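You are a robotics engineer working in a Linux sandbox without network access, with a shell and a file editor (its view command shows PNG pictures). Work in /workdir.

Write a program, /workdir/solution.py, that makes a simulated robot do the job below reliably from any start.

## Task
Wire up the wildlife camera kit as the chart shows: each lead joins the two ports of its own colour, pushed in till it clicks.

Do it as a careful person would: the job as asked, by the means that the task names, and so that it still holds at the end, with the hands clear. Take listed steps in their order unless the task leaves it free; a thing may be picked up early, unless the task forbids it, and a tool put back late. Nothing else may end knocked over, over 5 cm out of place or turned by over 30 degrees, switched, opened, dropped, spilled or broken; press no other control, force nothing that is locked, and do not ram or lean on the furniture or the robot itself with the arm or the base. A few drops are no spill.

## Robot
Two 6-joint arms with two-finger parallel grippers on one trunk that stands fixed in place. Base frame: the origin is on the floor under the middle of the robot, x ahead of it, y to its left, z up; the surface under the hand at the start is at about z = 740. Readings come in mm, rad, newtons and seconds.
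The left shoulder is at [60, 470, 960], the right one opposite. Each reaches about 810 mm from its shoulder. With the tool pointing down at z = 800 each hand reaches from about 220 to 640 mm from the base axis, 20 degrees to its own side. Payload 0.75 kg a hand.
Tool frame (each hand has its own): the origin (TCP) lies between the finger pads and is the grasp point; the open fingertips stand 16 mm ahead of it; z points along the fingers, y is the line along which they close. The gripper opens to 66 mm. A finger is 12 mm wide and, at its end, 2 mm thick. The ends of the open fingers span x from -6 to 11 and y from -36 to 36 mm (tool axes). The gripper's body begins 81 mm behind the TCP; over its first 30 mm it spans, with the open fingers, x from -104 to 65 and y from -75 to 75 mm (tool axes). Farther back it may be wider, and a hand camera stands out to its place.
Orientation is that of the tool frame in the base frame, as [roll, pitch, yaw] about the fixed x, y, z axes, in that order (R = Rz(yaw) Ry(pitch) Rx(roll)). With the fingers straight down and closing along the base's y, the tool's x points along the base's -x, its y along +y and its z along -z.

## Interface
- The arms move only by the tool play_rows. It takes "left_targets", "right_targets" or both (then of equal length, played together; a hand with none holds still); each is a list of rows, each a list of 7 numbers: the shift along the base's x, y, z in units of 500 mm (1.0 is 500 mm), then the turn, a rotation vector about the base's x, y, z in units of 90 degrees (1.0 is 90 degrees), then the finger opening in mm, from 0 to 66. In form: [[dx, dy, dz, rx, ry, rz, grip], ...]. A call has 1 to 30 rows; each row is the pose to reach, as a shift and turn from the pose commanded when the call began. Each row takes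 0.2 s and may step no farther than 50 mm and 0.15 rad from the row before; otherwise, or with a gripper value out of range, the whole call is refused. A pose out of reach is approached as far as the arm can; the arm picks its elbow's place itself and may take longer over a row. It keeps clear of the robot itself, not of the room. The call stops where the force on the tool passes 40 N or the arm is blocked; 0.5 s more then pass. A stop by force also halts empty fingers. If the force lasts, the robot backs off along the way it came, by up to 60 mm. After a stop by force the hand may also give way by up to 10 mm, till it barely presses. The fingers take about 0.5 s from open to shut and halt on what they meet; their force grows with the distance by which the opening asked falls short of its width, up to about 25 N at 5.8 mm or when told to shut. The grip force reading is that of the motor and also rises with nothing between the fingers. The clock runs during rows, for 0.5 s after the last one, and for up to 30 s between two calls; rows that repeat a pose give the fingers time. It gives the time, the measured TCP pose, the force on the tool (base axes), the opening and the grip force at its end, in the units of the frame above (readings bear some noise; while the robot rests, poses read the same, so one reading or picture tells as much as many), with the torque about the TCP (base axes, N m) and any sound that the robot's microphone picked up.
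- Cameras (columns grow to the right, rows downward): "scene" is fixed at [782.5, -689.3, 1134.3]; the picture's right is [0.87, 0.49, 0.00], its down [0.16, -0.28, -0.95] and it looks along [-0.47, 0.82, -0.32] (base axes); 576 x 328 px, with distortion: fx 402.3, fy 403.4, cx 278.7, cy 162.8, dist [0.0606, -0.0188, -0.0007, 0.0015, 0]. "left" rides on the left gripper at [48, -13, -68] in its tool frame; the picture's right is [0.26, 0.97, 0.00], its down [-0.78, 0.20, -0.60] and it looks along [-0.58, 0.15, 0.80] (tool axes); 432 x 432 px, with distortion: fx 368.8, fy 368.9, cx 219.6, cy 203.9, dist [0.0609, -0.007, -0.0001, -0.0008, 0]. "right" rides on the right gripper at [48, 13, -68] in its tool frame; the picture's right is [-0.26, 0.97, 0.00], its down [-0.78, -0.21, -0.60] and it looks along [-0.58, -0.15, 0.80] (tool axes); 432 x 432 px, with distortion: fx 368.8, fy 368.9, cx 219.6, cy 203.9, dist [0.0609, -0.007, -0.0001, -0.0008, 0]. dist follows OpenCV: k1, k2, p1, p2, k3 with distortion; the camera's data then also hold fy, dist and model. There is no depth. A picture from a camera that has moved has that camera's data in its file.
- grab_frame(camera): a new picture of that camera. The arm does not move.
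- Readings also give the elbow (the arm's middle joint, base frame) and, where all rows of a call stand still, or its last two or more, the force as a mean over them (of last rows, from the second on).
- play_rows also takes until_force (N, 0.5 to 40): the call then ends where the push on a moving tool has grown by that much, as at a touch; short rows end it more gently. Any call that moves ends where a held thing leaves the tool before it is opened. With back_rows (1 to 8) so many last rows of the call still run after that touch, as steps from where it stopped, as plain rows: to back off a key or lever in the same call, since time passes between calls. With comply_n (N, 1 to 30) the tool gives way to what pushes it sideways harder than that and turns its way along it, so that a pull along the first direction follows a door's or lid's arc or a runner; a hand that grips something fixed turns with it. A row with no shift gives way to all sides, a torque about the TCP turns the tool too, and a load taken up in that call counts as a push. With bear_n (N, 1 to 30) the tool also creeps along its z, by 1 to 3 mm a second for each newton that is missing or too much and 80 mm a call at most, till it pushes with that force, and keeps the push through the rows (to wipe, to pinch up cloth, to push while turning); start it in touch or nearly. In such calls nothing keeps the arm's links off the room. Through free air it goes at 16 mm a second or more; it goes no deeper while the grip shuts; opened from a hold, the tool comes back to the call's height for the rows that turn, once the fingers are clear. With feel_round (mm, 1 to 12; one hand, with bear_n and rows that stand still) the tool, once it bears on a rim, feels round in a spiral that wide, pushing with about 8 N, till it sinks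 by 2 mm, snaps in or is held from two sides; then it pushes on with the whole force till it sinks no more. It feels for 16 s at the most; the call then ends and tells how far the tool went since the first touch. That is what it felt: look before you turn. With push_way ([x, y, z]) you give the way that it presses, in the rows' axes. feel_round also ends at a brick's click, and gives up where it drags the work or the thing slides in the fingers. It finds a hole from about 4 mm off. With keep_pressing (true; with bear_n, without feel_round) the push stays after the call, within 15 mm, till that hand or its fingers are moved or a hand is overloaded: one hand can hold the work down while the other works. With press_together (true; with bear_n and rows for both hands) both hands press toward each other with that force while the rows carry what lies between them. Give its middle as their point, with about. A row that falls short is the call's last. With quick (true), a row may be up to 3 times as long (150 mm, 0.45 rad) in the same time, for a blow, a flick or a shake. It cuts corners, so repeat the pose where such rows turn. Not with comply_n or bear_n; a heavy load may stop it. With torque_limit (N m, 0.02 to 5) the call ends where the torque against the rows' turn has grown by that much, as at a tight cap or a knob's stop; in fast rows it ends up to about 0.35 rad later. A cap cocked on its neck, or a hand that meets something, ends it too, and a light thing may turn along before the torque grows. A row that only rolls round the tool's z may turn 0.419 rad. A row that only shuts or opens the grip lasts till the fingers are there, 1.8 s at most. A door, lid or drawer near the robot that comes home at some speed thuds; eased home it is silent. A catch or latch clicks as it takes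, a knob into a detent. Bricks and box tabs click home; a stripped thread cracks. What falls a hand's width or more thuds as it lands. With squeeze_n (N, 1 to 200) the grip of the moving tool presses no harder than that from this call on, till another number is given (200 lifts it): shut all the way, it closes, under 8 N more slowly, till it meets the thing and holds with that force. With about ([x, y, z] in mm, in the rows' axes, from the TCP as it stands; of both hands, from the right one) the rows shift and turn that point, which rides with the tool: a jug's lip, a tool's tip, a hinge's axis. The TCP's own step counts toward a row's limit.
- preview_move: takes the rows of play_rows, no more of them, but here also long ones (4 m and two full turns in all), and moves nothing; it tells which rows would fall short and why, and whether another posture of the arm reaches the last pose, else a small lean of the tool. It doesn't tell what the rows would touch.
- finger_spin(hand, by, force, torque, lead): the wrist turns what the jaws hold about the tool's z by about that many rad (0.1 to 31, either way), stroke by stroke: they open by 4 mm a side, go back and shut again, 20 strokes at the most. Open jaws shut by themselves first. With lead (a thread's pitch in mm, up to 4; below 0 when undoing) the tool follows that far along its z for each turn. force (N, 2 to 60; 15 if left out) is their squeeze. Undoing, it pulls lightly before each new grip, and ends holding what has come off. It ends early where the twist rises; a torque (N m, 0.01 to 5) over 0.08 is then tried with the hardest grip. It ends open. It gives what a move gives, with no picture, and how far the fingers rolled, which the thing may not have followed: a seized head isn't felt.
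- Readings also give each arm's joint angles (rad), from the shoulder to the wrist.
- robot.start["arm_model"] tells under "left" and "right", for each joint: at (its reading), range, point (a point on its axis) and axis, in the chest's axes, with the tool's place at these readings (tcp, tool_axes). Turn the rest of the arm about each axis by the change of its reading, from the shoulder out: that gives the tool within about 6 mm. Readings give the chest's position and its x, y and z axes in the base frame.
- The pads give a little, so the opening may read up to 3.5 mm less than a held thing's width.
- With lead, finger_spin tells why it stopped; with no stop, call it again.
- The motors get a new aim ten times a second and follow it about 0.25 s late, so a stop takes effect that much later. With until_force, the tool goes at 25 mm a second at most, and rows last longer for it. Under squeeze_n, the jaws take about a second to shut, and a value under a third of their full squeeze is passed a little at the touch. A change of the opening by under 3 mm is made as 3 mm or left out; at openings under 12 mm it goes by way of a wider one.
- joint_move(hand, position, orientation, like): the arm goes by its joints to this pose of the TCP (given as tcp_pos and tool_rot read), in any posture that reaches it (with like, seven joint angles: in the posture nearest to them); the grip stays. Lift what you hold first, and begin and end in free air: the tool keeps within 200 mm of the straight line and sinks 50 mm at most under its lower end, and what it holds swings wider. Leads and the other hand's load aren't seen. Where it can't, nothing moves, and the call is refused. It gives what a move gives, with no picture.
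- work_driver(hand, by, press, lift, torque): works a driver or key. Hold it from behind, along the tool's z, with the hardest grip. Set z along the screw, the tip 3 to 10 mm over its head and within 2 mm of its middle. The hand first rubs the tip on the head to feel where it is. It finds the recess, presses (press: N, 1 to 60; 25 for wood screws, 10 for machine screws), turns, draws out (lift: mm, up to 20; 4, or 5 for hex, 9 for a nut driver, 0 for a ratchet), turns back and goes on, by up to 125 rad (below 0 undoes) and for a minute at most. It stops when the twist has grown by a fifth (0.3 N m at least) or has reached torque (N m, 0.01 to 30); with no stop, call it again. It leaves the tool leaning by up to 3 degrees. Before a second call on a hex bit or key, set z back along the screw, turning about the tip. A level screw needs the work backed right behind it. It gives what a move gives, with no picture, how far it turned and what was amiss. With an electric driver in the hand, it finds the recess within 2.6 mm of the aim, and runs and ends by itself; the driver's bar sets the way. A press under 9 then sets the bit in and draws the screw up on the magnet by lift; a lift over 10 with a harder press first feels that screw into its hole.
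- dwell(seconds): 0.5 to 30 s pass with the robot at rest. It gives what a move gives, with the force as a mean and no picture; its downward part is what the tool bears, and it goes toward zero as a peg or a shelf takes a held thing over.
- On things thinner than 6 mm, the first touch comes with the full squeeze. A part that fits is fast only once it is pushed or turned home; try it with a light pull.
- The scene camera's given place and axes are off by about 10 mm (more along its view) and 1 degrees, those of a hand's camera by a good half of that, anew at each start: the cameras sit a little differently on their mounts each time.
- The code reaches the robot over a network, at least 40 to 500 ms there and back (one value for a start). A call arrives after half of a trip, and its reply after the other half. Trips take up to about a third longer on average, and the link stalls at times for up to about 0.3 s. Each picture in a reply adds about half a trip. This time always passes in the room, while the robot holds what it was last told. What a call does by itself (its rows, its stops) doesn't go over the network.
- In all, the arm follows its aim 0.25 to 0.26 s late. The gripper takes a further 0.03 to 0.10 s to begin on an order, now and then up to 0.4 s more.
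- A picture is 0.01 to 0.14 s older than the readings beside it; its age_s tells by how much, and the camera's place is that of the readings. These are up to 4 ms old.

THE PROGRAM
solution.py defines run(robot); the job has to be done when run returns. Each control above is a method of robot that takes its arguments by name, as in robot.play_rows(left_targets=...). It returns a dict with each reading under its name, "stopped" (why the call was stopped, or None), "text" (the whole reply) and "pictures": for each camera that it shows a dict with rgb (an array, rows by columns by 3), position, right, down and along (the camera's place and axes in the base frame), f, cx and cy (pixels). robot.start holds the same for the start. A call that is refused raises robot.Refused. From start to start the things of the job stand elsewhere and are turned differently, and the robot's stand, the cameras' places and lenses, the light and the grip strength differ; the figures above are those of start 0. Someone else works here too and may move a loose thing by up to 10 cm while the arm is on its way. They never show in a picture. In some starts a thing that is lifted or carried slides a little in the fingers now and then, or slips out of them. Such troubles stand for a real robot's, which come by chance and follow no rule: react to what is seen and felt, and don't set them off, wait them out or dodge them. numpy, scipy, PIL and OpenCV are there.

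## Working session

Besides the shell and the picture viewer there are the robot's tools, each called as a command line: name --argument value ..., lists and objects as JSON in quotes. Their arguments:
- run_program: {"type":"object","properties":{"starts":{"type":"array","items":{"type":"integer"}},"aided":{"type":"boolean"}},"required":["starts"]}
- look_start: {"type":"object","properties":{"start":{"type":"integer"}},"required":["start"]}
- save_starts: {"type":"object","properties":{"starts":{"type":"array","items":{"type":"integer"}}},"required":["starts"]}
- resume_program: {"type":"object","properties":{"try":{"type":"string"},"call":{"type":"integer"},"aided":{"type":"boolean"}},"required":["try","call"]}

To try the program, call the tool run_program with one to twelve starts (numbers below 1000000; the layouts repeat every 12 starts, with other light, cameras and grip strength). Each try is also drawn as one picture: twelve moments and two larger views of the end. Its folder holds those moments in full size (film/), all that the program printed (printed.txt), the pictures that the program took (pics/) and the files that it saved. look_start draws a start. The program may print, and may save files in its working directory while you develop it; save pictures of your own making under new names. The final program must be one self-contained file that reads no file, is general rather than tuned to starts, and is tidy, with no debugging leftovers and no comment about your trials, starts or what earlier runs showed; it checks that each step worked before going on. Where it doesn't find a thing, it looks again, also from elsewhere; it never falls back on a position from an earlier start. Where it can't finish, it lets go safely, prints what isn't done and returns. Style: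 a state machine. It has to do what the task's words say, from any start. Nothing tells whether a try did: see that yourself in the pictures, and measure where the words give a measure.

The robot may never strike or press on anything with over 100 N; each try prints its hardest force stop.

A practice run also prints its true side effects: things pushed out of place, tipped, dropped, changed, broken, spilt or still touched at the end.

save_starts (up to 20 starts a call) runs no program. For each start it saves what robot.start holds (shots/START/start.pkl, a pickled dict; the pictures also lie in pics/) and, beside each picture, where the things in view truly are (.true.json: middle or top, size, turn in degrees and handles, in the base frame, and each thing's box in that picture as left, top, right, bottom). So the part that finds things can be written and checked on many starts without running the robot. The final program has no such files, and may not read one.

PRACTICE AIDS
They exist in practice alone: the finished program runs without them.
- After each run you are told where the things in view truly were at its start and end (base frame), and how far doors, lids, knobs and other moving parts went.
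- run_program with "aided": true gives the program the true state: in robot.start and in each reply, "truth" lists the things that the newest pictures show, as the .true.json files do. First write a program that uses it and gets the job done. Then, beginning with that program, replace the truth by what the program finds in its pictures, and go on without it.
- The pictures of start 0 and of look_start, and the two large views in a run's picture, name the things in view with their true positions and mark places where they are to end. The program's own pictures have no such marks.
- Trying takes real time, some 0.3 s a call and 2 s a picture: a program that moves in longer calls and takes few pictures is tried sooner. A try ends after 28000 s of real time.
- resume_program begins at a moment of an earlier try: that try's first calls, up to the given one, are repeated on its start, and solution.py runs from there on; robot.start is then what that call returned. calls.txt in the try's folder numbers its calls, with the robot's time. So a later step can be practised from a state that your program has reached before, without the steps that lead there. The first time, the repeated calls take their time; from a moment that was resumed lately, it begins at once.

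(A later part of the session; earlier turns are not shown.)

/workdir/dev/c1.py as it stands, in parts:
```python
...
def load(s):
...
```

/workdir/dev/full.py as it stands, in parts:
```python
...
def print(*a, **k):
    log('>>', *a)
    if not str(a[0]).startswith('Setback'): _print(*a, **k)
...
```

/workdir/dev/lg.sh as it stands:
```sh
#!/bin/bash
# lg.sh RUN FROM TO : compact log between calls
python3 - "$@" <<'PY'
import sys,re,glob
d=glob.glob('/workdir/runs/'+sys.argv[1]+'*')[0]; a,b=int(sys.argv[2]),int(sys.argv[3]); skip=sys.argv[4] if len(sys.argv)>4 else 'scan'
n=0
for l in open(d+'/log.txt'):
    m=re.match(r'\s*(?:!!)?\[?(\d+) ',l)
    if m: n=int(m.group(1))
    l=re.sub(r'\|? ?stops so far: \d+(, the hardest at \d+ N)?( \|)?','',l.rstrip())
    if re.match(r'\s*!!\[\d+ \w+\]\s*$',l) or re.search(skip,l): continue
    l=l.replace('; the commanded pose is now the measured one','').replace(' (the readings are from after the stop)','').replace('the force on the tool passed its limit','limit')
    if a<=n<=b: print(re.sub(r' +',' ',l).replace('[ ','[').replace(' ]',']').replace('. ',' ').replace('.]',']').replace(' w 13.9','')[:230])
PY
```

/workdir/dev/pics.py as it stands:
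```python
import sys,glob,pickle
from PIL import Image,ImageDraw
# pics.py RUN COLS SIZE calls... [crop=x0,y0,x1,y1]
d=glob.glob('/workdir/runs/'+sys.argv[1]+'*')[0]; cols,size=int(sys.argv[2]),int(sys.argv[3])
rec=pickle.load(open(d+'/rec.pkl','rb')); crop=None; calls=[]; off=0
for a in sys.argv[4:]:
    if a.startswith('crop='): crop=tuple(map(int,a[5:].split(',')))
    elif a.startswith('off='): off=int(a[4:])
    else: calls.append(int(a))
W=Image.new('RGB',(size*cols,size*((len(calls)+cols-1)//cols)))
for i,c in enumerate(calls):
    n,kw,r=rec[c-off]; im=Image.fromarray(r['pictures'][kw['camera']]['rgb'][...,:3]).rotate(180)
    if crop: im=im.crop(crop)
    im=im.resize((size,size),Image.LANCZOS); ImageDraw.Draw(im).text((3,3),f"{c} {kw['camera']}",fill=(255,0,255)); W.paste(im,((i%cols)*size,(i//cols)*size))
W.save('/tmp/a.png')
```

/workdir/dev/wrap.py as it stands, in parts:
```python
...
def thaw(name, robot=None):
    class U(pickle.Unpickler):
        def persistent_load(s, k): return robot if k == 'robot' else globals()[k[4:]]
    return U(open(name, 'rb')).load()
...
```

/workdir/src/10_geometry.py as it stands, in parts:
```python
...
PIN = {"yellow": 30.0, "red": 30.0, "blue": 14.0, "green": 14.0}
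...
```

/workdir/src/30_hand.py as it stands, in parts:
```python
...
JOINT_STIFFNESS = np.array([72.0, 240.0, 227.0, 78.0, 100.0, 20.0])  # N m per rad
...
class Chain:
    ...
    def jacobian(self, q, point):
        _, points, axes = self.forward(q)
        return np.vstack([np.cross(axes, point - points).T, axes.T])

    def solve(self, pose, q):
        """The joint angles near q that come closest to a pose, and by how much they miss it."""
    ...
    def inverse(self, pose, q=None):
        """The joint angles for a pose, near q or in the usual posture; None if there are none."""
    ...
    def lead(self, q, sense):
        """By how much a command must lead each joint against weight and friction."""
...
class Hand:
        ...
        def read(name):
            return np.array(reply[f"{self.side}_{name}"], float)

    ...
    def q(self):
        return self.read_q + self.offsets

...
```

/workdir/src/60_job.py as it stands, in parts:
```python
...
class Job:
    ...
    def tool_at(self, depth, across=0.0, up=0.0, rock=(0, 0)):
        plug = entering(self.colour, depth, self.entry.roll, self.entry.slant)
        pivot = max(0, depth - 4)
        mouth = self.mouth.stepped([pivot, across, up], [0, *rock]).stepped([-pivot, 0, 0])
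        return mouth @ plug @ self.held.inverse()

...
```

```bash
cd /workdir; grep -n "released\|snap" runs/030_start16/log.txt | cut -c1-120; grep -n "inspected" runs/030_start16/log.txt | cut -c1-120; ls runs/030_start16/film; dev/lg.sh 030_start13 150 170 | cut -c1-180; dev/lg.sh 030_start13 418 475 | cut -c1-200
```

```text
53:  !![90 play_rows] heard: snap
58:   94 released [-15.   0.   0.]r[0. 0. 0.] True
100:  !![132 play_rows] heard: snap
105:   136 released [-15.   0.   0.]r[0. 0. 0.] True
154:  !![193 play_rows] heard: snap
159:   197 released [-15.   0.   0.]r[0. 0. 0.] True
199:  !![233 play_rows] heard: snap
204:   237 released [-15.   0.   0.]r[0. 0. 0.] True
257:  !![285 play_rows] heard: snap
262:   289 released [-15.   0.   0.]r[0. 0. 0.] True
314:  !![337 play_rows] heard: snap
319:   341 released [-15.   0.   0.]r[0. 0. 0.] True
358:  !![380 play_rows] heard: snap
363:   384 released [-15.   0.   0.]r[0. 0. 0.] True
399:  !![416 play_rows] heard: snap
404:   420 released [-15.   0.   0.]r[0. 0. 0.] True
408:   422 inspected green [-15.   0.   0.]r[-1.  0.  0.] True
410:   424 inspected green [-15.   0.   0.]r[-0.6  0.   0. ] True
412:   426 inspected blue [-15.   0.   0.]r[-2.1  0.   0. ] True
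414:   428 inspected blue [-15.   0.   0.]r[-2.3  0.   0. ] True
416:   430 inspected red [-15.   0.   0.]r[-1.1  0.   0. ] True
420:   438 inspected red [-15.   0.   0.]r[-0.4  0.   0. ] True
422:   440 inspected yellow [-15.   0.   0.]r[-4.9  0.   0. ] True
424:   442 inspected yellow [-15.   0.   0.]r[-2.2  0.   0. ] True
00_0s.png
01_28s.png
02_56s.png
03_83s.png
04_119s.png
05_149s.png
06_201s.png
07_255s.png
08_317s.png
09_393s.png
10_519s.png
11_614s.png
 plan take_up green right [622.8 -297.8 747.6]h-45 t30 r0 s-0 a-8 -> [667.3 -121.7 776.4] cost 0.0 | plugs ['[622.8 -297.8 747.6]h-45']
[151 258s] take_up green right
 153 track [0.6 -0.8 -0.2]r[-0.2 -0.1 -0.2] sh 1.00 n 40 rms 0.37
 156 track [-0.3 0.1 0.2]r[-0.2 -0.2 -0.1] sh 0.89 n 40 rms 0.45
 156 track [-0.7 0.1 0]r[-0.4 -2.7 0.1] sh 0.91 n 43 rms 0.42
 159 track [5.6 -1.4 -2.1]r[-0.1 -0.1 3.7] sh 0.60 n 29 rms 0.52
 159 track [5 -1.3 -2.9]r[-1 -6.1 3.5] sh 0.73 n 36 rms 0.58
 161 track [-6.2 1.2 3.1]r[-0.2 0 -4.2] sh 0.80 n 37 rms 0.27
 161 track [-5.7 1.1 3.7]r[0.7 5.9 -3.9] sh 0.81 n 38 rms 0.32
 163 track [0.9 0.2 0.2]r[0.1 -0.1 0.4] sh 0.64 n 32 rms 0.28
 163 track [6.3 -0.8 -3.3]r[-0.4 -6.5 3.9] sh 0.80 n 39 rms 0.59
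>> Setback in take_up: the fingers did not get round the green plug
[163 272s] recover green right
[163 272s] free_hand green right
[166 276s] choose green right
[166 276s] examine green right
 plan shift green right [623.2 -297.4 747.4]h-44 t15 r0 s-0 a-2 -> [643 -261.2 747.5] h-20 cost 0.6 | plugs ['[623.2 -297.4 747.4]h-44']
[168 282s] shift green right
 170 track [0.1 -1.3 0.8]r[0.1 0.2 -0.7] sh 1.00 n 44 rms 0.27
 plan tow yellow left [247.8 122 742.5]h-39 t-15 r0 s-0 a2 -> [414.6 5.3 742.5] h141 cost 19.9 | plugs []
[421 644s] tow yellow right
 426 cable [0 -2.4 0]r[0 0 -6.5]
 428 cable [0 0.1 0]r[0 0 0.3]
 435 touched [-0.2 -0.8 0.2] F [-4.3 6.6 7.5]
[440 680s] leave yellow left
[443 683s] choose yellow left
[443 683s] examine yellow left
 plan take_up yellow left [208.1 135.1 748.4]h164 t10 r0 s14 a-8 -> [240.1 305.6 775.8] cost 4.6 | plugs ['[208.1 135.1 748.4]h164']
[448 695s] take_up yellow left
 451 track [3 0.4 -0.3]r[-0.4 0.2 -1.2] sh 1.00 n 42 rms 0.25
 453 track [0.3 0.5 -0.2]r[-0.4 0.3 -0.1] sh 1.00 n 47 rms 0.20
 456 track [0.2 0.3 -0.2]r[-0.3 -0 -0.1] sh 1.00 n 49 rms 0.29
 457 grasped [-5.3 0 14.8]r[0 -170.5 0] wanted [-4.1 -1.9 13.7]r[20.7 -168.8 -1.8]
[458 711s] carry yellow left
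 459 track [0.2 0.1 -1.5]r[0.2 0.1 0.5] sh 0.60 n 27 rms 0.43
 459 track [3 0.2 -2.3]r[-0.3 8 0.8] sh 0.80 n 36 rms 0.50
 459 hold [-7.9 0.2 17.6]r[-1.2 -162.6 -0.3]
 463 tip [-23.6 -8.3 0.3] F [-0.9 -7 -2.7] w 13.8
 464 track [-0.8 -0.2 -1.9]r[0.3 0.2 -0.2] sh 0.67 n 31 rms 0.48
 464 track [-0 -0.1 -1.4]r[0.1 6.1 -0.8] sh 0.89 n 39 rms 0.52
 464 hold [-7.5 0 19]r[-0.1 -156.5 -0.3] w 13.8
 464 sight True [-2.2 -0.5 -0.1] tip [-22.7 -4.2 -4.5]
 entry [45 15] 6.9
[464 728s] carry yellow left
 465 track [0.4 0 -0.2]r[0.2 0.1 -0.4] sh 0.83 n 38 rms 0.47
 465 track [15.9 -0 -2.4]r[0.5 23.9 0.2] sh 0.83 n 20 rms 0.41
 465 hold [-7.7 0 19.2]r[0.6 -156.4 -0.1] w 13.8
>> Setback in carry: held like this, the yellow plug cannot reach its port
[465 728s] recover yellow left
[469 741s] free_hand yellow left
[472 744s] choose yellow left
[472 744s] examine yellow left
 plan shift yellow left [368.4 39.6 748]h-145 t0 r0 s-0 a-2 -> [370.7 11 747.5] h-71 cost 0.3 | plugs ['[368.4 39.6 748]h-145']
[475 752s] shift yellow left
```

```bash
cd /workdir; dev/lg.sh 030_start16 428 440 | cut -c1-180;  dev/lg.sh 030_start16 262 290 | cut -c1-180;  dev/lg.sh 030_start16 325 342 | cut -c1-180; python3 dev/pics.py 030_start16 4 380 430 432 435 438 2>&1 | tail -1; cat runs/030_start16/printed.txt | tail -30 | cut -c1-250
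```

```text
 428 track [-0.9 -0.1 0.2]r[-2.3 0 -0] sh 1.00 n 19 rms 0.11
 428 inspected blue [-15 0 0]r[-2.3 0 0] True
 430 track [0.4 0.3 0.1]r[-1.1 -0 0] sh 1.00 n 20 rms 0.10
 430 inspected red [-15 0 0]r[-1.1 0 0] True
 434 track [-3.3 0.4 0]r[-0.4 -0 0.1] sh 1.00 n 26 rms 0.23
 436 track [-3.3 1.7 -0.1]r[2.5 0 0] sh 1.00 n 23 rms 0.24
 438 track [-3.5 0.9 0]r[1.5 -0 0] sh 1.00 n 23 rms 0.25
 438 inspected red [-15 0 0]r[-0.4 0 0] True
 440 track [-0.6 -0.3 0.3]r[-4.9 0 -0] sh 1.00 n 15 rms 0.23
 440 inspected yellow [-15 0 0]r[-4.9 0 0] True
 262 tip [-4.4 -0.8 -0.1] F [-5 4.3 1.2]
 263 sight True [-1.5 0.8 -1.3] tip [-4.4 -1.1 0.1]
 264 tip [-2.8 -0.9 0.2] F [-5.9 5.3 2]
 265 tip [-1.9 -0.7 -0.4] F [-6.4 4.1 1.7]
 266 tip [0.9 0.2 0.6] F [-6 5.1 2.3]
 267 tip [3.2 0 0.7] F [-5.4 5.5 1.1]
 268 tip [6.3 0.5 0.8] F [-5.8 4.2 1.7] ff 1
[268 379s] push red left
 269 tip [10.3 -0 -0.3] F [-5.9 4.1 -0.1] ff 2
 270 tip [11.2 -0.1 -0.6] F [-11.1 6.4 3] w 14.2 ff 2
 271 tip [11.9 -0.3 -1.1] F [-15.9 8.9 4] ff 4
 272 tip [13.5 -0.2 -1.2] F [-0.3 -6.5 -6.8] ff 7
 273 tip [13.6 -0.3 -1.3] F [-14.3 6.9 0.2] ff 7
 274 tip [13.7 0.1 -2.9] F [-15.4 6.9 -0.3] ff 7
 275 tip [19.6 0.7 -1.9] F [4.5 -10.5 -7.4] ff 8
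 276 tip [21.6 0.5 -1.4] F [-13 4.1 0.7] ff 8
 277 tip [22.2 0.7 -1.4] F [-16.9 8.4 1.7] ff 8
 278 tip [24.4 1 -1.3] F [-15.6 6.4 -1.3] ff 10
 279 tip [26.9 0.9 -1.4] F [-15.5 4.6 -0.3] ff 10
 280 tip [28.4 1 -1.4] F [-18.7 6.6 -0.1] ff 10
 281 tip [28.9 1 -1.4] F [-19.9 9 1.6] ff 10
 282 tip [29.2 1.3 -1.3] F [-21.5 7.4 0] ff 13
 283 tip [29.5 1.4 -1.3] F [-23.3 6.7 -0.5] ff 16
 284 tip [30.6 1.3 -1.5] F [-24.2 6.7 -1.4] ff 18
 !![285 play_rows] heard: snap
 285 tip [30.6 1.3 -1.9] F [-29.1 9.6 1.2] ff 18
[285 397s] release red left
 286 tip [30.4 0.4 -1.4] F [-0.1 -0.6 -0.5] ff 0
 287 tip [30.4 0.4 -1.4] F [-0.9 0.7 -2.5] ff 0
 289 released [-15 0 0]r[0 0 0] True
[289 402s] choose red left
[289 402s] examine red left
 325 tip [18.6 -0.1 -0.4] F [-12.1 -11 2.2] ff 4
 326 tip [18.6 0 -0.5] F [-14 -10.3 3.1] ff 4
 327 tip [18.9 -0.2 -0.4] F [-13.7 -8.6 1.5] ff 7
 328 tip [19.3 -0.3 -0.4] F [-16.7 -9.6 3] ff 10
 329 tip [20 -0.5 -0.5] F [-21.9 -12.2 1.7] ff 12
 330 tip [20.3 -0.6 -0.4] F [-18.6 -5.8 1.3] ff 14
 331 tip [20.5 -0.9 -0.1] F [-20.5 -6.5 0.3] ff 17
 332 tip [21.3 -1.1 -0.4] F [-27.1 -11.1 2.3] ff 20
 333 tip [21.6 -1.2 -0.4] F [-30.7 -15.7 1.6] ff 22
 334 tip [21.7 -1 -0.4] F [-33.8 -17.9 2.4] ff 24
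 335 tip [22 -0.7 -1.2] F [-33.2 -19.4 -0.9] ff 24
 336 tip [30.5 -1.6 0.5] F [-8.1 13.3 -8.1] ff 24
 !![337 play_rows] heard: snap
 337 tip [32.6 -1.4 1.2] F [-33.4 -17.2 0.6] ff 24
[337 463s] release red right
 338 tip [32.1 0.3 0.8] F [5.8 8.4 0] ff 0
 339 tip [32 0.2 0.8] F [1.6 1.8 -2.3] ff 0
 341 released [-15 0 0]r[0 0 0] True
[341 468s] choose red right
[341 468s] examine blue right
KeyError: 'camera'
setbacks 0
calls 444 sim 614 real 754 s cpu 65
```

View /tmp/a.png

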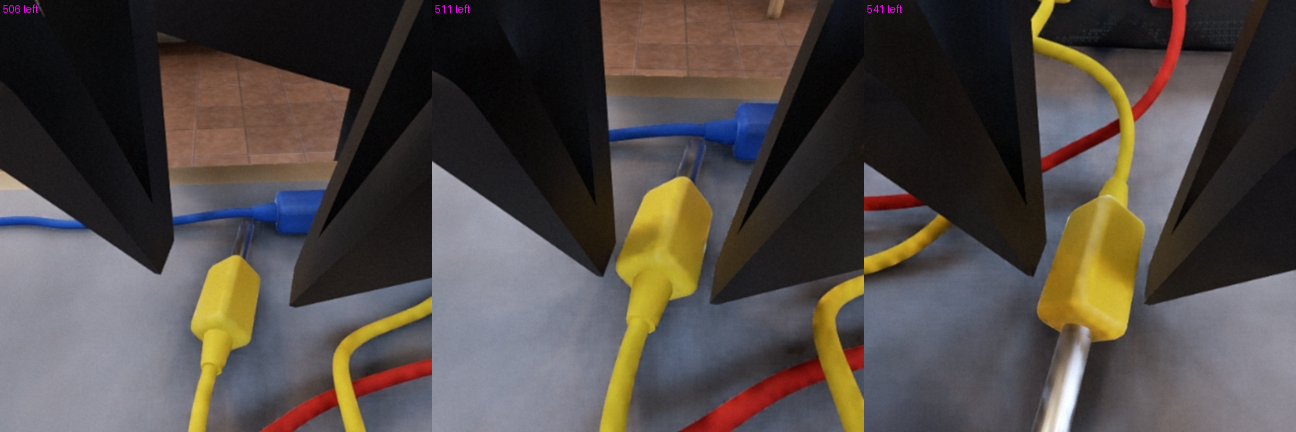

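```bash
cd /workdir; python3 dev/pics.py 030_start16 4 380 430 434 436 438; python3 - <<'E'
import pickle,numpy as np
np.set_printoptions(suppress=True,precision=1)
rec=pickle.load(open('runs/030_start16/rec.pkl','rb'))
last=None
for i,(n,kw,r) in enumerate(rec):
    if i<280: continue
    for t in r.get('truth') or []:
        if 'red' in t.get('name','') and 'plug' in t.get('name',''):
            c=t.get('middle') or t.get('top')
            if c[1]>100 and c[2]>765: print(i,t['name'],c)
E
```

```text
Traceback (most recent call last):
  File "<stdin>", line 10, in <module>
TypeError: 'NoneType' object is not subscriptable
```

View /tmp/a.png

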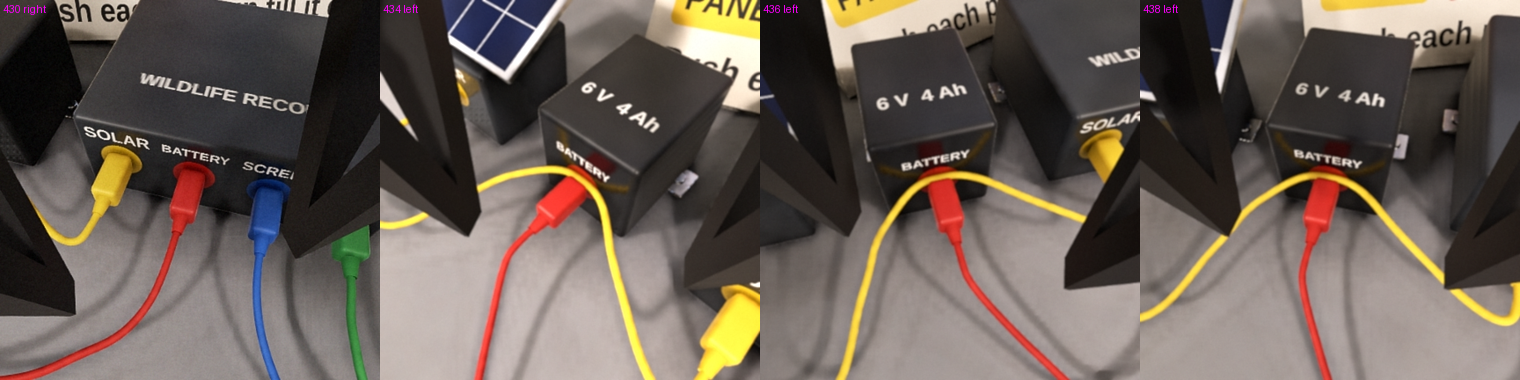

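```bash
cd /workdir; dev/lg.sh 030_start16 236 264 zzz | cut -c1-180; grep grab_frame runs/030_start16/calls.txt | awk -F: '$1>236 && $1<300 {printf $1" "}'; python3 - <<'E'
import pickle,numpy as np
rec=pickle.load(open('runs/030_start16/rec.pkl','rb'))
print([t for t in rec[434][2]['truth'] if 'red' in str(t)][:3])
E
```

```text
 237 released [-15 0 0]r[0 0 0] True
[237 334s] choose green right
[237 334s] examine red right
 239 scan [365.3 26.9 748.9] right {'y': 0, 'r': 1, 'b': 2, 'g': 0}
 241 scan [367.4 -282.7 748] right {'y': 0, 'r': 2, 'b': 2, 'g': 0}
 plan take_up red left [365 27.6 748.4]h91 t10 r0 s-0 a-8 -> [476.6 119.7 776.1] cost 3.2 | plugs ['[366.8 -283.1 748.3]h-89', '[365 27.6 748.4]h91']
[241 340s] take_up red right
 245 track [-1.1 -1.5 -2]r[0.4 -0.1 0.4] sh 0.88 n 36 rms 0.30
 245 track [-1.6 -1.5 -1.3]r[0.6 -2 0.4] sh 0.88 n 35 rms 0.29
 247 track [-0.8 0.1 0.7]r[0.7 -0.2 0.2] sh 0.84 n 37 rms 0.46
 247 track [-1.1 0.1 1.4]r[2.7 0.4 0.3] sh 0.84 n 37 rms 0.39
 250 track [5.1 1.9 -7.6]r[0.7 -0.1 0.3] sh 0.76 n 35 rms 0.47
 250 track [6.5 2.2 -9.4]r[0.9 -2.5 -0.5] sh 0.77 n 34 rms 0.31
 252 track [1.4 -0.5 0.9]r[0.5 -0.3 -1.7] sh 0.87 n 40 rms 0.66
 252 track [-0.8 -0.6 1.9]r[3.1 -6.8 -1.8] sh 0.84 n 38 rms 0.41
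 254 track [-1.6 -0.2 1.6]r[0.5 -0.3 -0.6] sh 0.93 n 43 rms 0.61
 255 grasped [-4.1 0 15.1]r[0 -170.2 0] wanted [-4.3 0 13.7]r[0 -170 0]
[256 364s] carry red left
 257 track None
 257 track [-3 0.5 1.8]r[0 -2.9 0.1] sh 0.62 n 28 rms 0.51
 257 hold [-1.4 0.5 12.8]r[-0.1 -173.1 0.1]
 259 tip [-25.4 0.8 -1.5] F [2.1 -2.8 -5]
 260 track [-0.3 -0.2 0.4]r[0.1 -0.1 0.1] sh 0.80 n 37 rms 0.44
 260 track [-0.3 -0.2 0.5]r[0.2 -0.2 0.2] sh 0.80 n 36 rms 0.44
 260 hold [-1.2 0.3 12.4]r[-0.3 -173.2 0.3]
 260 sight True [-1.5 0.4 -1] tip [-24.1 0.3 -0]
 entry [0 0] 1.8
[260 372s] enter red left
 261 tip [-5.7 0.6 0.7] F [-5.5 4.5 0.5]
 262 tip [-4.4 -0.8 -0.1] F [-5 4.3 1.2]
 263 sight True [-1.5 0.8 -1.3] tip [-4.4 -1.1 0.1]
 264 tip [-2.8 -0.9 0.2] F [-5.9 5.3 2]
24 34.1 s grab_frame 26 36.4 s grab_frame 28 39.2 s grab_frame 30 41.5 s grab_frame 239 336.8 s grab_frame 241 339.8 s grab_frame 245 354.1 s grab_frame 247 355.7 s grab_frame 250 358.1 s grab_frame 252 359.5 s grab_frame 254 360.8 s grab_frame 257 363.7 s grab_frame 260 371.6 s grab_frame 263 373.9 s grab_frame 293 409.9 s grab_frame 295 418.0 s grab_frame 297 419.5 s grab_frame [{'name': 'red lead', 'centre': [386.0, 48.0, 764.0], 'corners': [[384.0, -12.0, 764.0], [442.0, -27.0, 776.0], [439.0, 124.0, 776.0], [356.0, 84.0, 755.0]], 'top_z': 777.0}, {'name': 'red plug', 'centre': [472.0, 125.0, 776.0], 'size': [15.0, 15.0, 70.0], 'yaw': 76.0, 'tilt': 90, 'foot_top_z': [768.0, 784.0]}, {'name': 'red plug', 'centre': [475.0, -27.0, 776.0], 'size': [15.0, 15.0, 70.0], 'yaw': -52.0, 'tilt': 90, 'foot_top_z': [768.0, 784.0]}]
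```

```bash
cd /workdir; python3 dev/pics.py 030_start16 4 380 245 250 254 257 260 263 293 239
```

```text
(no output)
```

View /tmp/a.png

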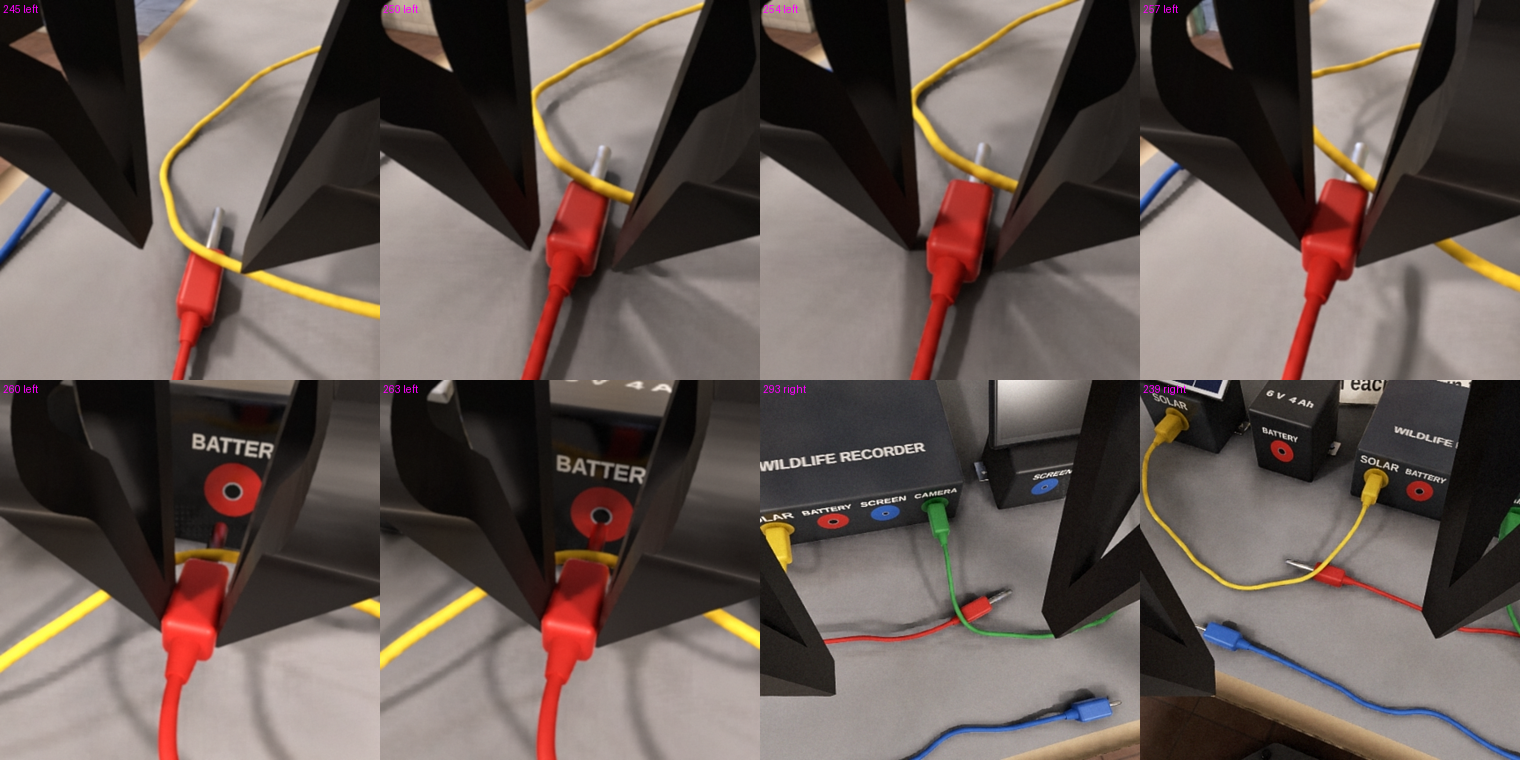

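```bash
cd /workdir
python3 dev/pics.py 030_start13 4 380 156 159 163 456 459 464 465 428; dev/lg.sh 030_start15 346 366 | cut -c1-180; dev/lg.sh 030_start20 262 290 | cut -c1-180; dev/lg.sh 030_start22 170 208 | grep -v " tip "| cut -c1-260
```

```text
 plan take_up red left [450.6 59.1 747.5]h42 t20 r0 s-0 a-8 -> [573.4 36.6 776.1] cost 3.5 | plugs ['[194.1 -106 747.1]h-151', '[450.6 59.1 747.5]h42']
[349 652s] take_up red right
 353 track [1.7 0.5 -0.6]r[0.2 -0 -0.2] sh 0.88 n 38 rms 0.31
 353 track [1.6 0.5 -0.4]r[-2.1 -0.9 -0.1] sh 0.88 n 38 rms 0.33
 356 track [-0.1 0.3 -0.5]r[0.2 -0 -0.2] sh 0.89 n 42 rms 0.34
 356 track [-0.4 0.2 -0.2]r[0.7 0.8 -0] sh 0.89 n 42 rms 0.30
 359 track [0.8 0.9 -0]r[0.1 -0.3 -0.4] sh 0.76 n 32 rms 0.56
 359 track [1.2 1.1 -0.8]r[-0.7 -5 -1.1] sh 0.76 n 31 rms 0.47
 361 track [5.2 2.4 -1.8]r[0.3 -0.1 0.7] sh 0.67 n 29 rms 0.40
 361 track [2.1 2.1 -0.7]r[3.7 -4 0.4] sh 0.79 n 33 rms 0.58
 363 track [1.4 0.8 -0.1]r[0.1 -0.2 -1.5] sh 0.64 n 29 rms 0.47
 363 track [2.7 1 -1.3]r[-6.5 0.5 -2.2] sh 0.66 n 29 rms 0.46
>> Setback in take_up: the fingers did not get round the red plug
[363 680s] recover red left
[363 680s] free_hand red left
[366 686s] choose red left
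[366 686s] examine red left
 plan take_up yellow left [269 85.3 749.5]h133 t10 r16 s-0 a-8 -> [273.7 273.4 775.8] cost 2.3 | plugs ['[551.5 -209.5 748]h-46', '[269 85.3 749.5]h133']
[268 425s] take_up yellow right
 273 track [1.3 1 -1.1]r[-0.2 0.3 0.2] sh 1.00 n 42 rms 0.18
>> Setback in take_up: there is no room to grasp the yellow plug
[273 443s] recover yellow left
[273 443s] free_hand yellow left
[273 443s] choose yellow left
[273 443s] examine yellow left
 plan take_up yellow left [265.2 85.1 748.1]h133 t10 r16 s-0 a-8 -> [273.7 273.4 775.8] cost 4.1 | plugs ['[265.2 85.1 748.1]h133', '[551.7 -209.2 747.8]h-46']
[279 456s] take_up yellow right
 283 track [-1.2 -1.6 0.5]r[-0.3 0.2 0.7] sh 1.00 n 40 rms 0.18
>> Setback in take_up: there is no room to grasp the yellow plug
[283 479s] recover yellow left
[283 479s] free_hand yellow left
[283 479s] choose yellow left
[283 479s] examine yellow left
 plan shift yellow right [269.2 86.1 748.8]h133 t15 r0 s-0 a-2 -> [280.7 101.4 747.5] h70 cost 4.6 | plugs ['[551.3 -209.2 748.3]h-46', '[269.2 86.1 748.8]h133']
[289 492s] shift yellow right
 plan take_up yellow left [273.9 181.5 748.4]h129 t20 r0 s-14 a3 -> [233.6 302.1 776] cost 1.8 | plugs ['[396.5 -129.5 748.7]h-40', '[273.9 181.5 748.4]h129']
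[173 361s] take_up yellow left
 175 track [-1.4 -0.1 1]r[-0 0.2 0.4] sh 0.98 n 43 rms 0.26
 179 track [-0.2 -0.2 -0.3]r[-0.7 0.2 -0.2] sh 0.96 n 45 rms 0.27
 !![180 play_rows] left hand out of reach, approached as far as the arm can: row 1 (row 1: joint 6 at its end (1 is at the shoulder); short by 11.0 mm and 0.017 rad)
 182 track [0.1 0.3 -0.3]r[-0.8 0.4 -0] sh 0.96 n 48 rms 0.41
 184 track [0.8 -0 -0.5]r[-0.9 0.6 -0.3] sh 0.98 n 49 rms 0.42
 186 track [-0.5 -0.2 0.2]r[-0.8 0.4 0.3] sh 0.96 n 48 rms 0.31
>> Setback in take_up: the fingers did not get round the yellow plug
[186 380s] recover yellow left
[186 380s] free_hand yellow left
[189 386s] choose yellow left
[189 386s] examine yellow left
 plan take_up yellow left [273.7 181.4 748.7]h129 t20 r0 s-14 a3 -> [233.6 302.1 776] cost 3.3 | plugs ['[273.7 181.4 748.7]h129', '[399.4 -131.1 748.1]h-39']
[198 411s] take_up yellow left
 200 track [-1.6 -0.3 0.8]r[-0.5 0.2 0.1] sh 0.95 n 42 rms 0.19
 202 track [0.6 0.1 -0.9]r[-0.1 0.4 0.2] sh 1.00 n 47 rms 0.33
 !![204 play_rows] left hand out of reach, approached as far as the arm can: row 1 (row 1: joint 6 at its end (1 is at the shoulder); short by 7.0 mm and 0.017 rad)
 205 track [0.4 -0.1 -0.2]r[-0.1 0.5 -0.2] sh 1.00 n 50 rms 0.31
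 207 track [0 0 -0.1]r[-0 0.7 0.1] sh 1.00 n 50 rms 0.31
```

View /tmp/a.png

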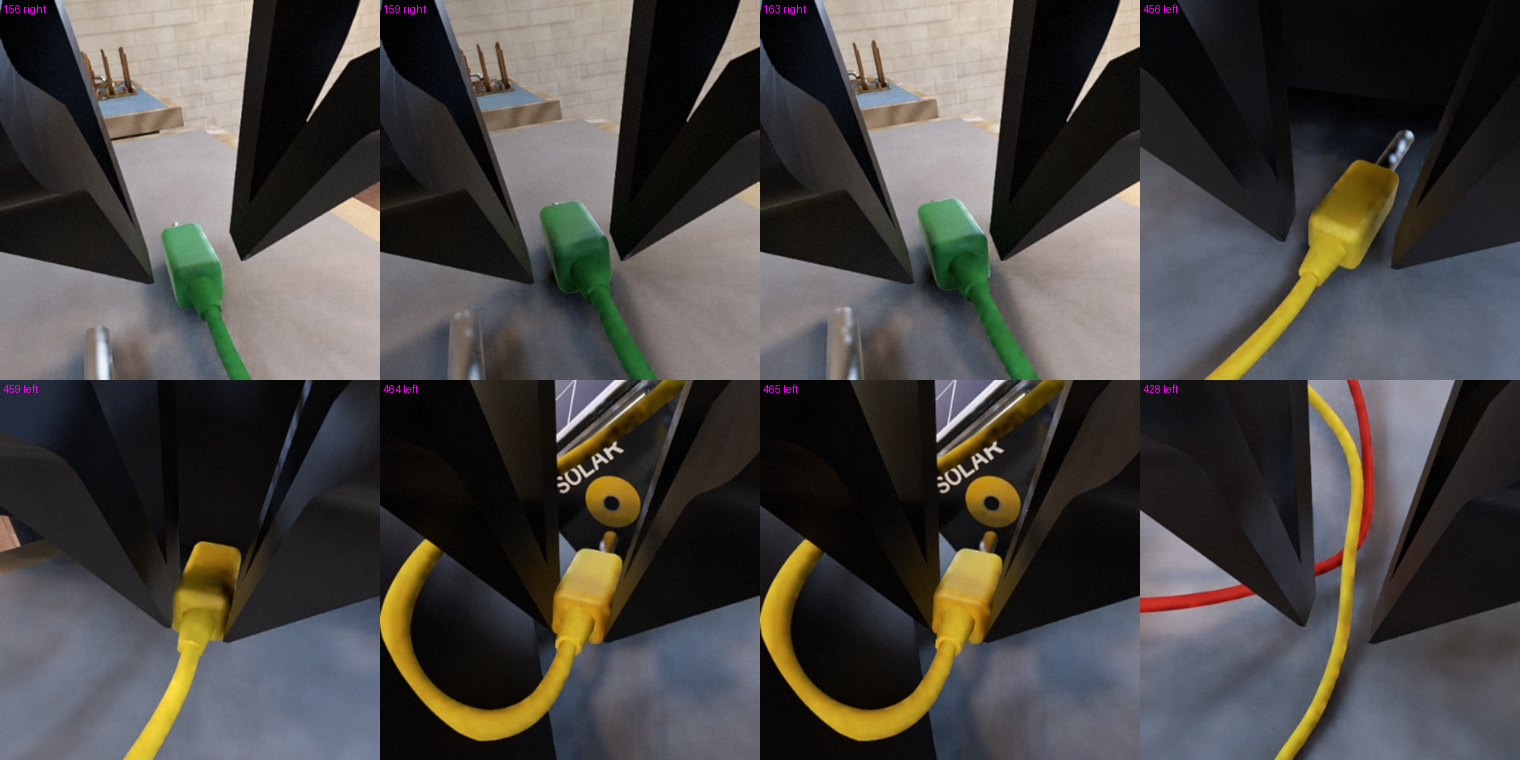

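```bash
cd /workdir; cat dev/lib.py | head -40; grep -n "offsets" src/40_site.py; cat > dev/p1.py <<'E'
import sys,glob,re
from lib import *
np.set_printoptions(suppress=True,precision=1,linewidth=200)
rows=[]
for d in sorted(glob.glob('/workdir/runs/030*')+glob.glob('/workdir/runs/029*')):
    log=open(d+'/log.txt').read().split('\n')
    for f in sorted(glob.glob(d+'/job_*_enter.pkl'),key=lambda f:int(f.split('_')[-2])):
        j=thaw(f); h=j.hand; c=h.chain; call=j.call
        tool=j.tool_at(PIN[j.colour]); q=c.inverse(tool)
        if q is None: continue
        a=j.mouth.R[:,0]; J=c.jacobian(q,tool.p); J[:3]/=1000
        dq=np.linalg.solve(J,np.r_[a,0,0,0]/1000)
        K=np.linalg.solve(J.T,JOINT_STIFFNESS*dq)
        fr=(c.lead(q,np.sign(dq))-c.lead(q,0))*JOINT_STIFFNESS
        Ff=np.linalg.solve(J.T,fr)[:3]@j.mouth.R
        i=next(k for k,l in enumerate(log) if l.startswith(f'[{call} ') and ' enter ' in l)
        free=[];ff=0;st=0;ok=False;Fm=0
        for l in log[i:]:
            m=re.match(r'\s*\d+ tip \[(.*?)\] F \[(.*?)\] w \S+ ?(ff (\d+))?',l)
            if m:
                t=np.array(m[1].split(),float);F=np.array(m[2].split(),float)
                if -4<t[0]<0 and not m[3]: free.append(F)
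                if m[3]: ff=max(ff,int(m[4])); Fm=max(Fm,np.linalg.norm(F))
            st+='limit' in l; ok|='snap' in l
            if 'released' in l or 'Setback' in l: break
        print(d[-11:],j.colour[0],h.side[0],'q3 %.2f'%q[2],'K',K[:3]@j.mouth.R,'fr',Ff,'seen',-np.mean(free[:2],0) if free else None,'ff',ff,'F %.0f'%Fm,'st',st,'OK' if ok else '--')
E
cd dev; python3 p1.py 2>&1 | sed 's/  */ /g; s/\[ /[/g; s/ \]/]/g; s/_start/_/' | awk '{print}' | sort -k5 -n | awk 'NR<=26 || NR%4==0'
```

```text
import glob
for f in sorted(glob.glob('/workdir/src/*.py'))+['/workdir/dev/wrap.py','/workdir/dev/draw.py']: exec(compile(open(f).read(),f,'exec'))
def true_plugs(rec):
    plugs={}; leads={}
    for n,kw,r in rec:
        for t in r.get('truth',[]):
            if 'plug' in t['name']: plugs[(t['name'].split()[0],tuple(np.round(t['centre'])))]=t
            if 'lead' in t['name']: leads[t['name'].split()[0]]=t
    out=[]
    for (c,_),t in plugs.items():
        a=np.radians(t['yaw']); u=np.array([np.cos(a),np.sin(a),0])
        if u@(np.array(t['centre'])-leads[c]['centre'])<0: u=-u
        out.append((c,np.array(t['centre'])-u*(PIN[c]-10)/2,math.atan2(u[1],u[0])))
    return out
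def views_of(rec,job):
    out=[]; H={h.side:h for h in job.hands}; last=rec[0][2]
    for i,(n,kw,r) in enumerate(rec):
        if 'left_tcp_pos' in r: last=r
        if n=='grab_frame':
            v=View(r['pictures'][kw['camera']]); v.hand=H[kw['camera']]; v.read_q=v.hand.chain.solve(v.pose@v.hand.read_mount.inverse(),np.array(last[kw['camera']+'_joint angles'])[JOINTS])[0]; v.hand.place(v); v.call=i; v.width=last[kw['camera']+'_width']; out.append(v)
    return out
116:                hand.offsets = hand.offsets + part[:6]
138:            values = np.r_[hand.offsets, hand.mount_error, hand.bloom - 0.25]
157:        by_hand = np.hstack([hand.chain.jacobian(view.read_q + hand.offsets, view.pose.p),
 File "/workdir/dev/p1.py", line 9, in <module>
 File "/workdir/src/30_hand.py", line 72, in inverse
 ^^^^^^^^^^^
 first, last = self.mirror * np.array([-bearing, wrap(pose.heading - bearing)])
 tool=j.tool_at(PIN[j.colour]); q=c.inverse(tool)
 ~~~~~~~~~^^^^^^
AttributeError: 'Chain' object has no attribute 'mirror'
Traceback (most recent call last):
```

```bash
cd /workdir/dev; sed -i "s/c=h.chain; call=j.call/c=h.chain; c.mirror=-np.sign(c.axes[0,2]); call=j.call/" p1.py; python3 p1.py 2>&1 | sed 's/  */ /g; s/\[ /[/g; s/ \]/]/g; s/_start/_/' | sort -k5 -n | awk 'NR<=22 || NR%5==0'
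```

```text
030_20 b r q3 0.57 K [93.1 -16.9 0.9] fr [67.7 -11.8 -4.9] seen [12.7 -3.2 -1.5] ff 2 F 23 st 0 OK
030_13 b r q3 0.61 K [76.4 13.1 0.3] fr [61.2 10. -5.3] seen [11.3 2.1 -1.4] ff 7 F 30 st 0 OK
030_22 r r q3 0.61 K [74. 19.7 0.7] fr [60.3 15.6 -4.9] seen [12.1 3.3 -1.2] ff 12 F 31 st 0 OK
030_20 r r q3 0.62 K [75.6 12.6 0.1] fr [60.9 9.7 -5.4] seen [11.3 2.1 -1.8] ff 17 F 33 st 0 OK
030_15 r l q3 0.68 K [57.5 -10. 0.2] fr [52.9 -8.7 -5.3] seen [10.3 -2.8 -0.9] ff 2 F 26 st 0 OK
/029_0 g r q3 0.69 K [55.6 4.9 0.1] fr [52. 4.1 -5.4] seen [12.4 1.3 -2.2] ff 4 F 24 st 0 OK
030_13 g r q3 0.69 K [57.1 5. -0.] fr [52.7 4.1 -5.5] seen [11.9 1.6 -1.6] ff 4 F 26 st 0 OK
/029_0 b r q3 0.70 K [55. -5.7 0.1] fr [51.7 -4.8 -5.4] seen [12.8 -1.5 -0.9] ff 8 F 25 st 0 OK
/029_3 r l q3 0.70 K [53.4 -9.3 -0.] fr [51. -8.4 -5.5] seen [13.4 -1.6 -2.2] ff 20 F 39 st 5 --
030_13 b r q3 0.70 K [53.2 -5.4 0.1] fr [50.9 -4.7 -5.4] seen [10.4 -0.9 -1.] ff 4 F 27 st 0 OK
030_13 y r q3 0.70 K [47.8 16.5 -1.2] fr [48.6 16.4 -6.8] seen [8.7 3.4 -1.8] ff 12 F 30 st 0 OK
030_20 b r q3 0.71 K [51.7 4.5 0.1] fr [50. 3.8 -5.4] seen [11.8 0.7 -1.4] ff 4 F 28 st 0 OK
030_20 g r q3 0.73 K [49.6 0.4 -0.1] fr [48.9 0.3 -5.6] seen [-2.2 -0.8 -1.6] ff 4 F 24 st 0 OK
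030_19 b r q3 0.74 K [46.3 8.3 -0.] fr [47.4 8. -5.5] seen [10.9 2.1 -2.1] ff 4 F 31 st 0 OK
030_20 r r q3 0.74 K [41.8 15.1 -1.7] fr [45.2 16.3 -7.5] seen [7.5 3. -2.] ff 20 F 36 st 2 OK
/029_0 y r q3 0.75 K [40. 13.8 -1.2] fr [44.4 14.9 -6.9] seen [8.6 2.8 -1.4] ff 2 F 26 st 0 OK
/029_3 y l q3 0.75 K [44.4 -3.8 0.1] fr [46.3 -3.5 -5.4] seen [9.9 -1.1 -1.3] ff 17 F 38 st 0 OK
030_15 b l q3 0.75 K [39.7 -15.6 -2.8] fr [44.2 -17.2 -8.9] seen [3.9 -0.8 1.4] ff 10 F 39 st 2 --
030_22 b r q3 0.75 K [44.1 8.2 -0.1] fr [46.2 8.2 -5.6] seen [13. 2.2 -1.1] ff 4 F 30 st 0 OK
030_15 r l q3 0.76 K [43.8 3.8 0.] fr [46. 3.5 -5.5] seen [9.6 1.4 -1.2] ff 2 F 26 st 0 OK
/029_0 g r q3 0.77 K [38. -12.6 -1.2] fr [43.2 -13.9 -6.9] seen [2.6 -1. 1.1] ff 8 F 25 st 0 OK
030_20 g r q3 0.77 K [37.6 -12.2 -1.3] fr [42.8 -14. -7.1] seen [10.1 -3.9 -2.2] ff 2 F 29 st 0 OK
030_15 y l q3 0.78 K [40.4 -4.2 0.1] fr [44.2 -4.1 -5.4] seen [9.8 -1.1 -1.4] ff 14 F 31 st 0 OK
030_19 r r q3 0.80 K [34.5 13.1 -2.4] fr [41.1 15.3 -8.7] seen [9.5 2.9 -2.8] ff 2 F 22 st 0 OK
030_19 y r q3 0.85 K [29.6 10.5 -1.] fr [38. 13.1 -6.8] seen [9.1 3.5 -1.2] ff 14 F 30 st 0 OK
030_19 g r q3 0.88 K [27.3 -9. -0.9] fr [36.4 -11.6 -6.8] seen [8.1 -3. -2.5] ff 14 F 36 st 0 OK
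030_22 g r q3 0.92 K [24.3 -7.7 -1.] fr [34.2 -10.6 -6.9] seen [9.9 -4.1 -1.6] ff 4 F 27 st 0 OK
/029_6 g r q3 1.05 K [6.9 9.2 -0.3] fr [18. 24.4 -6.] seen [4.7 7.6 -1.1] ff 17 F 26 st 0 OK
/029_3 b r q3 1.21 K [0.7 -2.2 -0.] fr [4.3 -24.5 6.1] seen [-1.4 7.4 -2.2] ff 30 F 27 st 0 OK
030_16 g r q3 1.55 K [4.2 4.1 -0.3] fr [13.1 13.7 -6.3] seen [0.8 0.7 1.1] ff 17 F 24 st 0 OK
030_15 g r q3 1.91 K [1. -1. 0.2] fr [3.4 -12.7 8.4] seen [1.4 -3.9 1.6] ff 22 F 23 st 0 OK
/029_3 b r q3 1.97 K [1.3 -1.6 0.] fr [5. -12.7 7.1] seen [2.2 -4.8 3.5] ff 20 F 22 st 0 OK
/029_6 y l q3 2.11 K [5.2 -0.9 0.1] fr [12.9 -3.7 -6.5] seen [5.2 -2.3 -1.2] ff 10 F 25 st 0 OK
```

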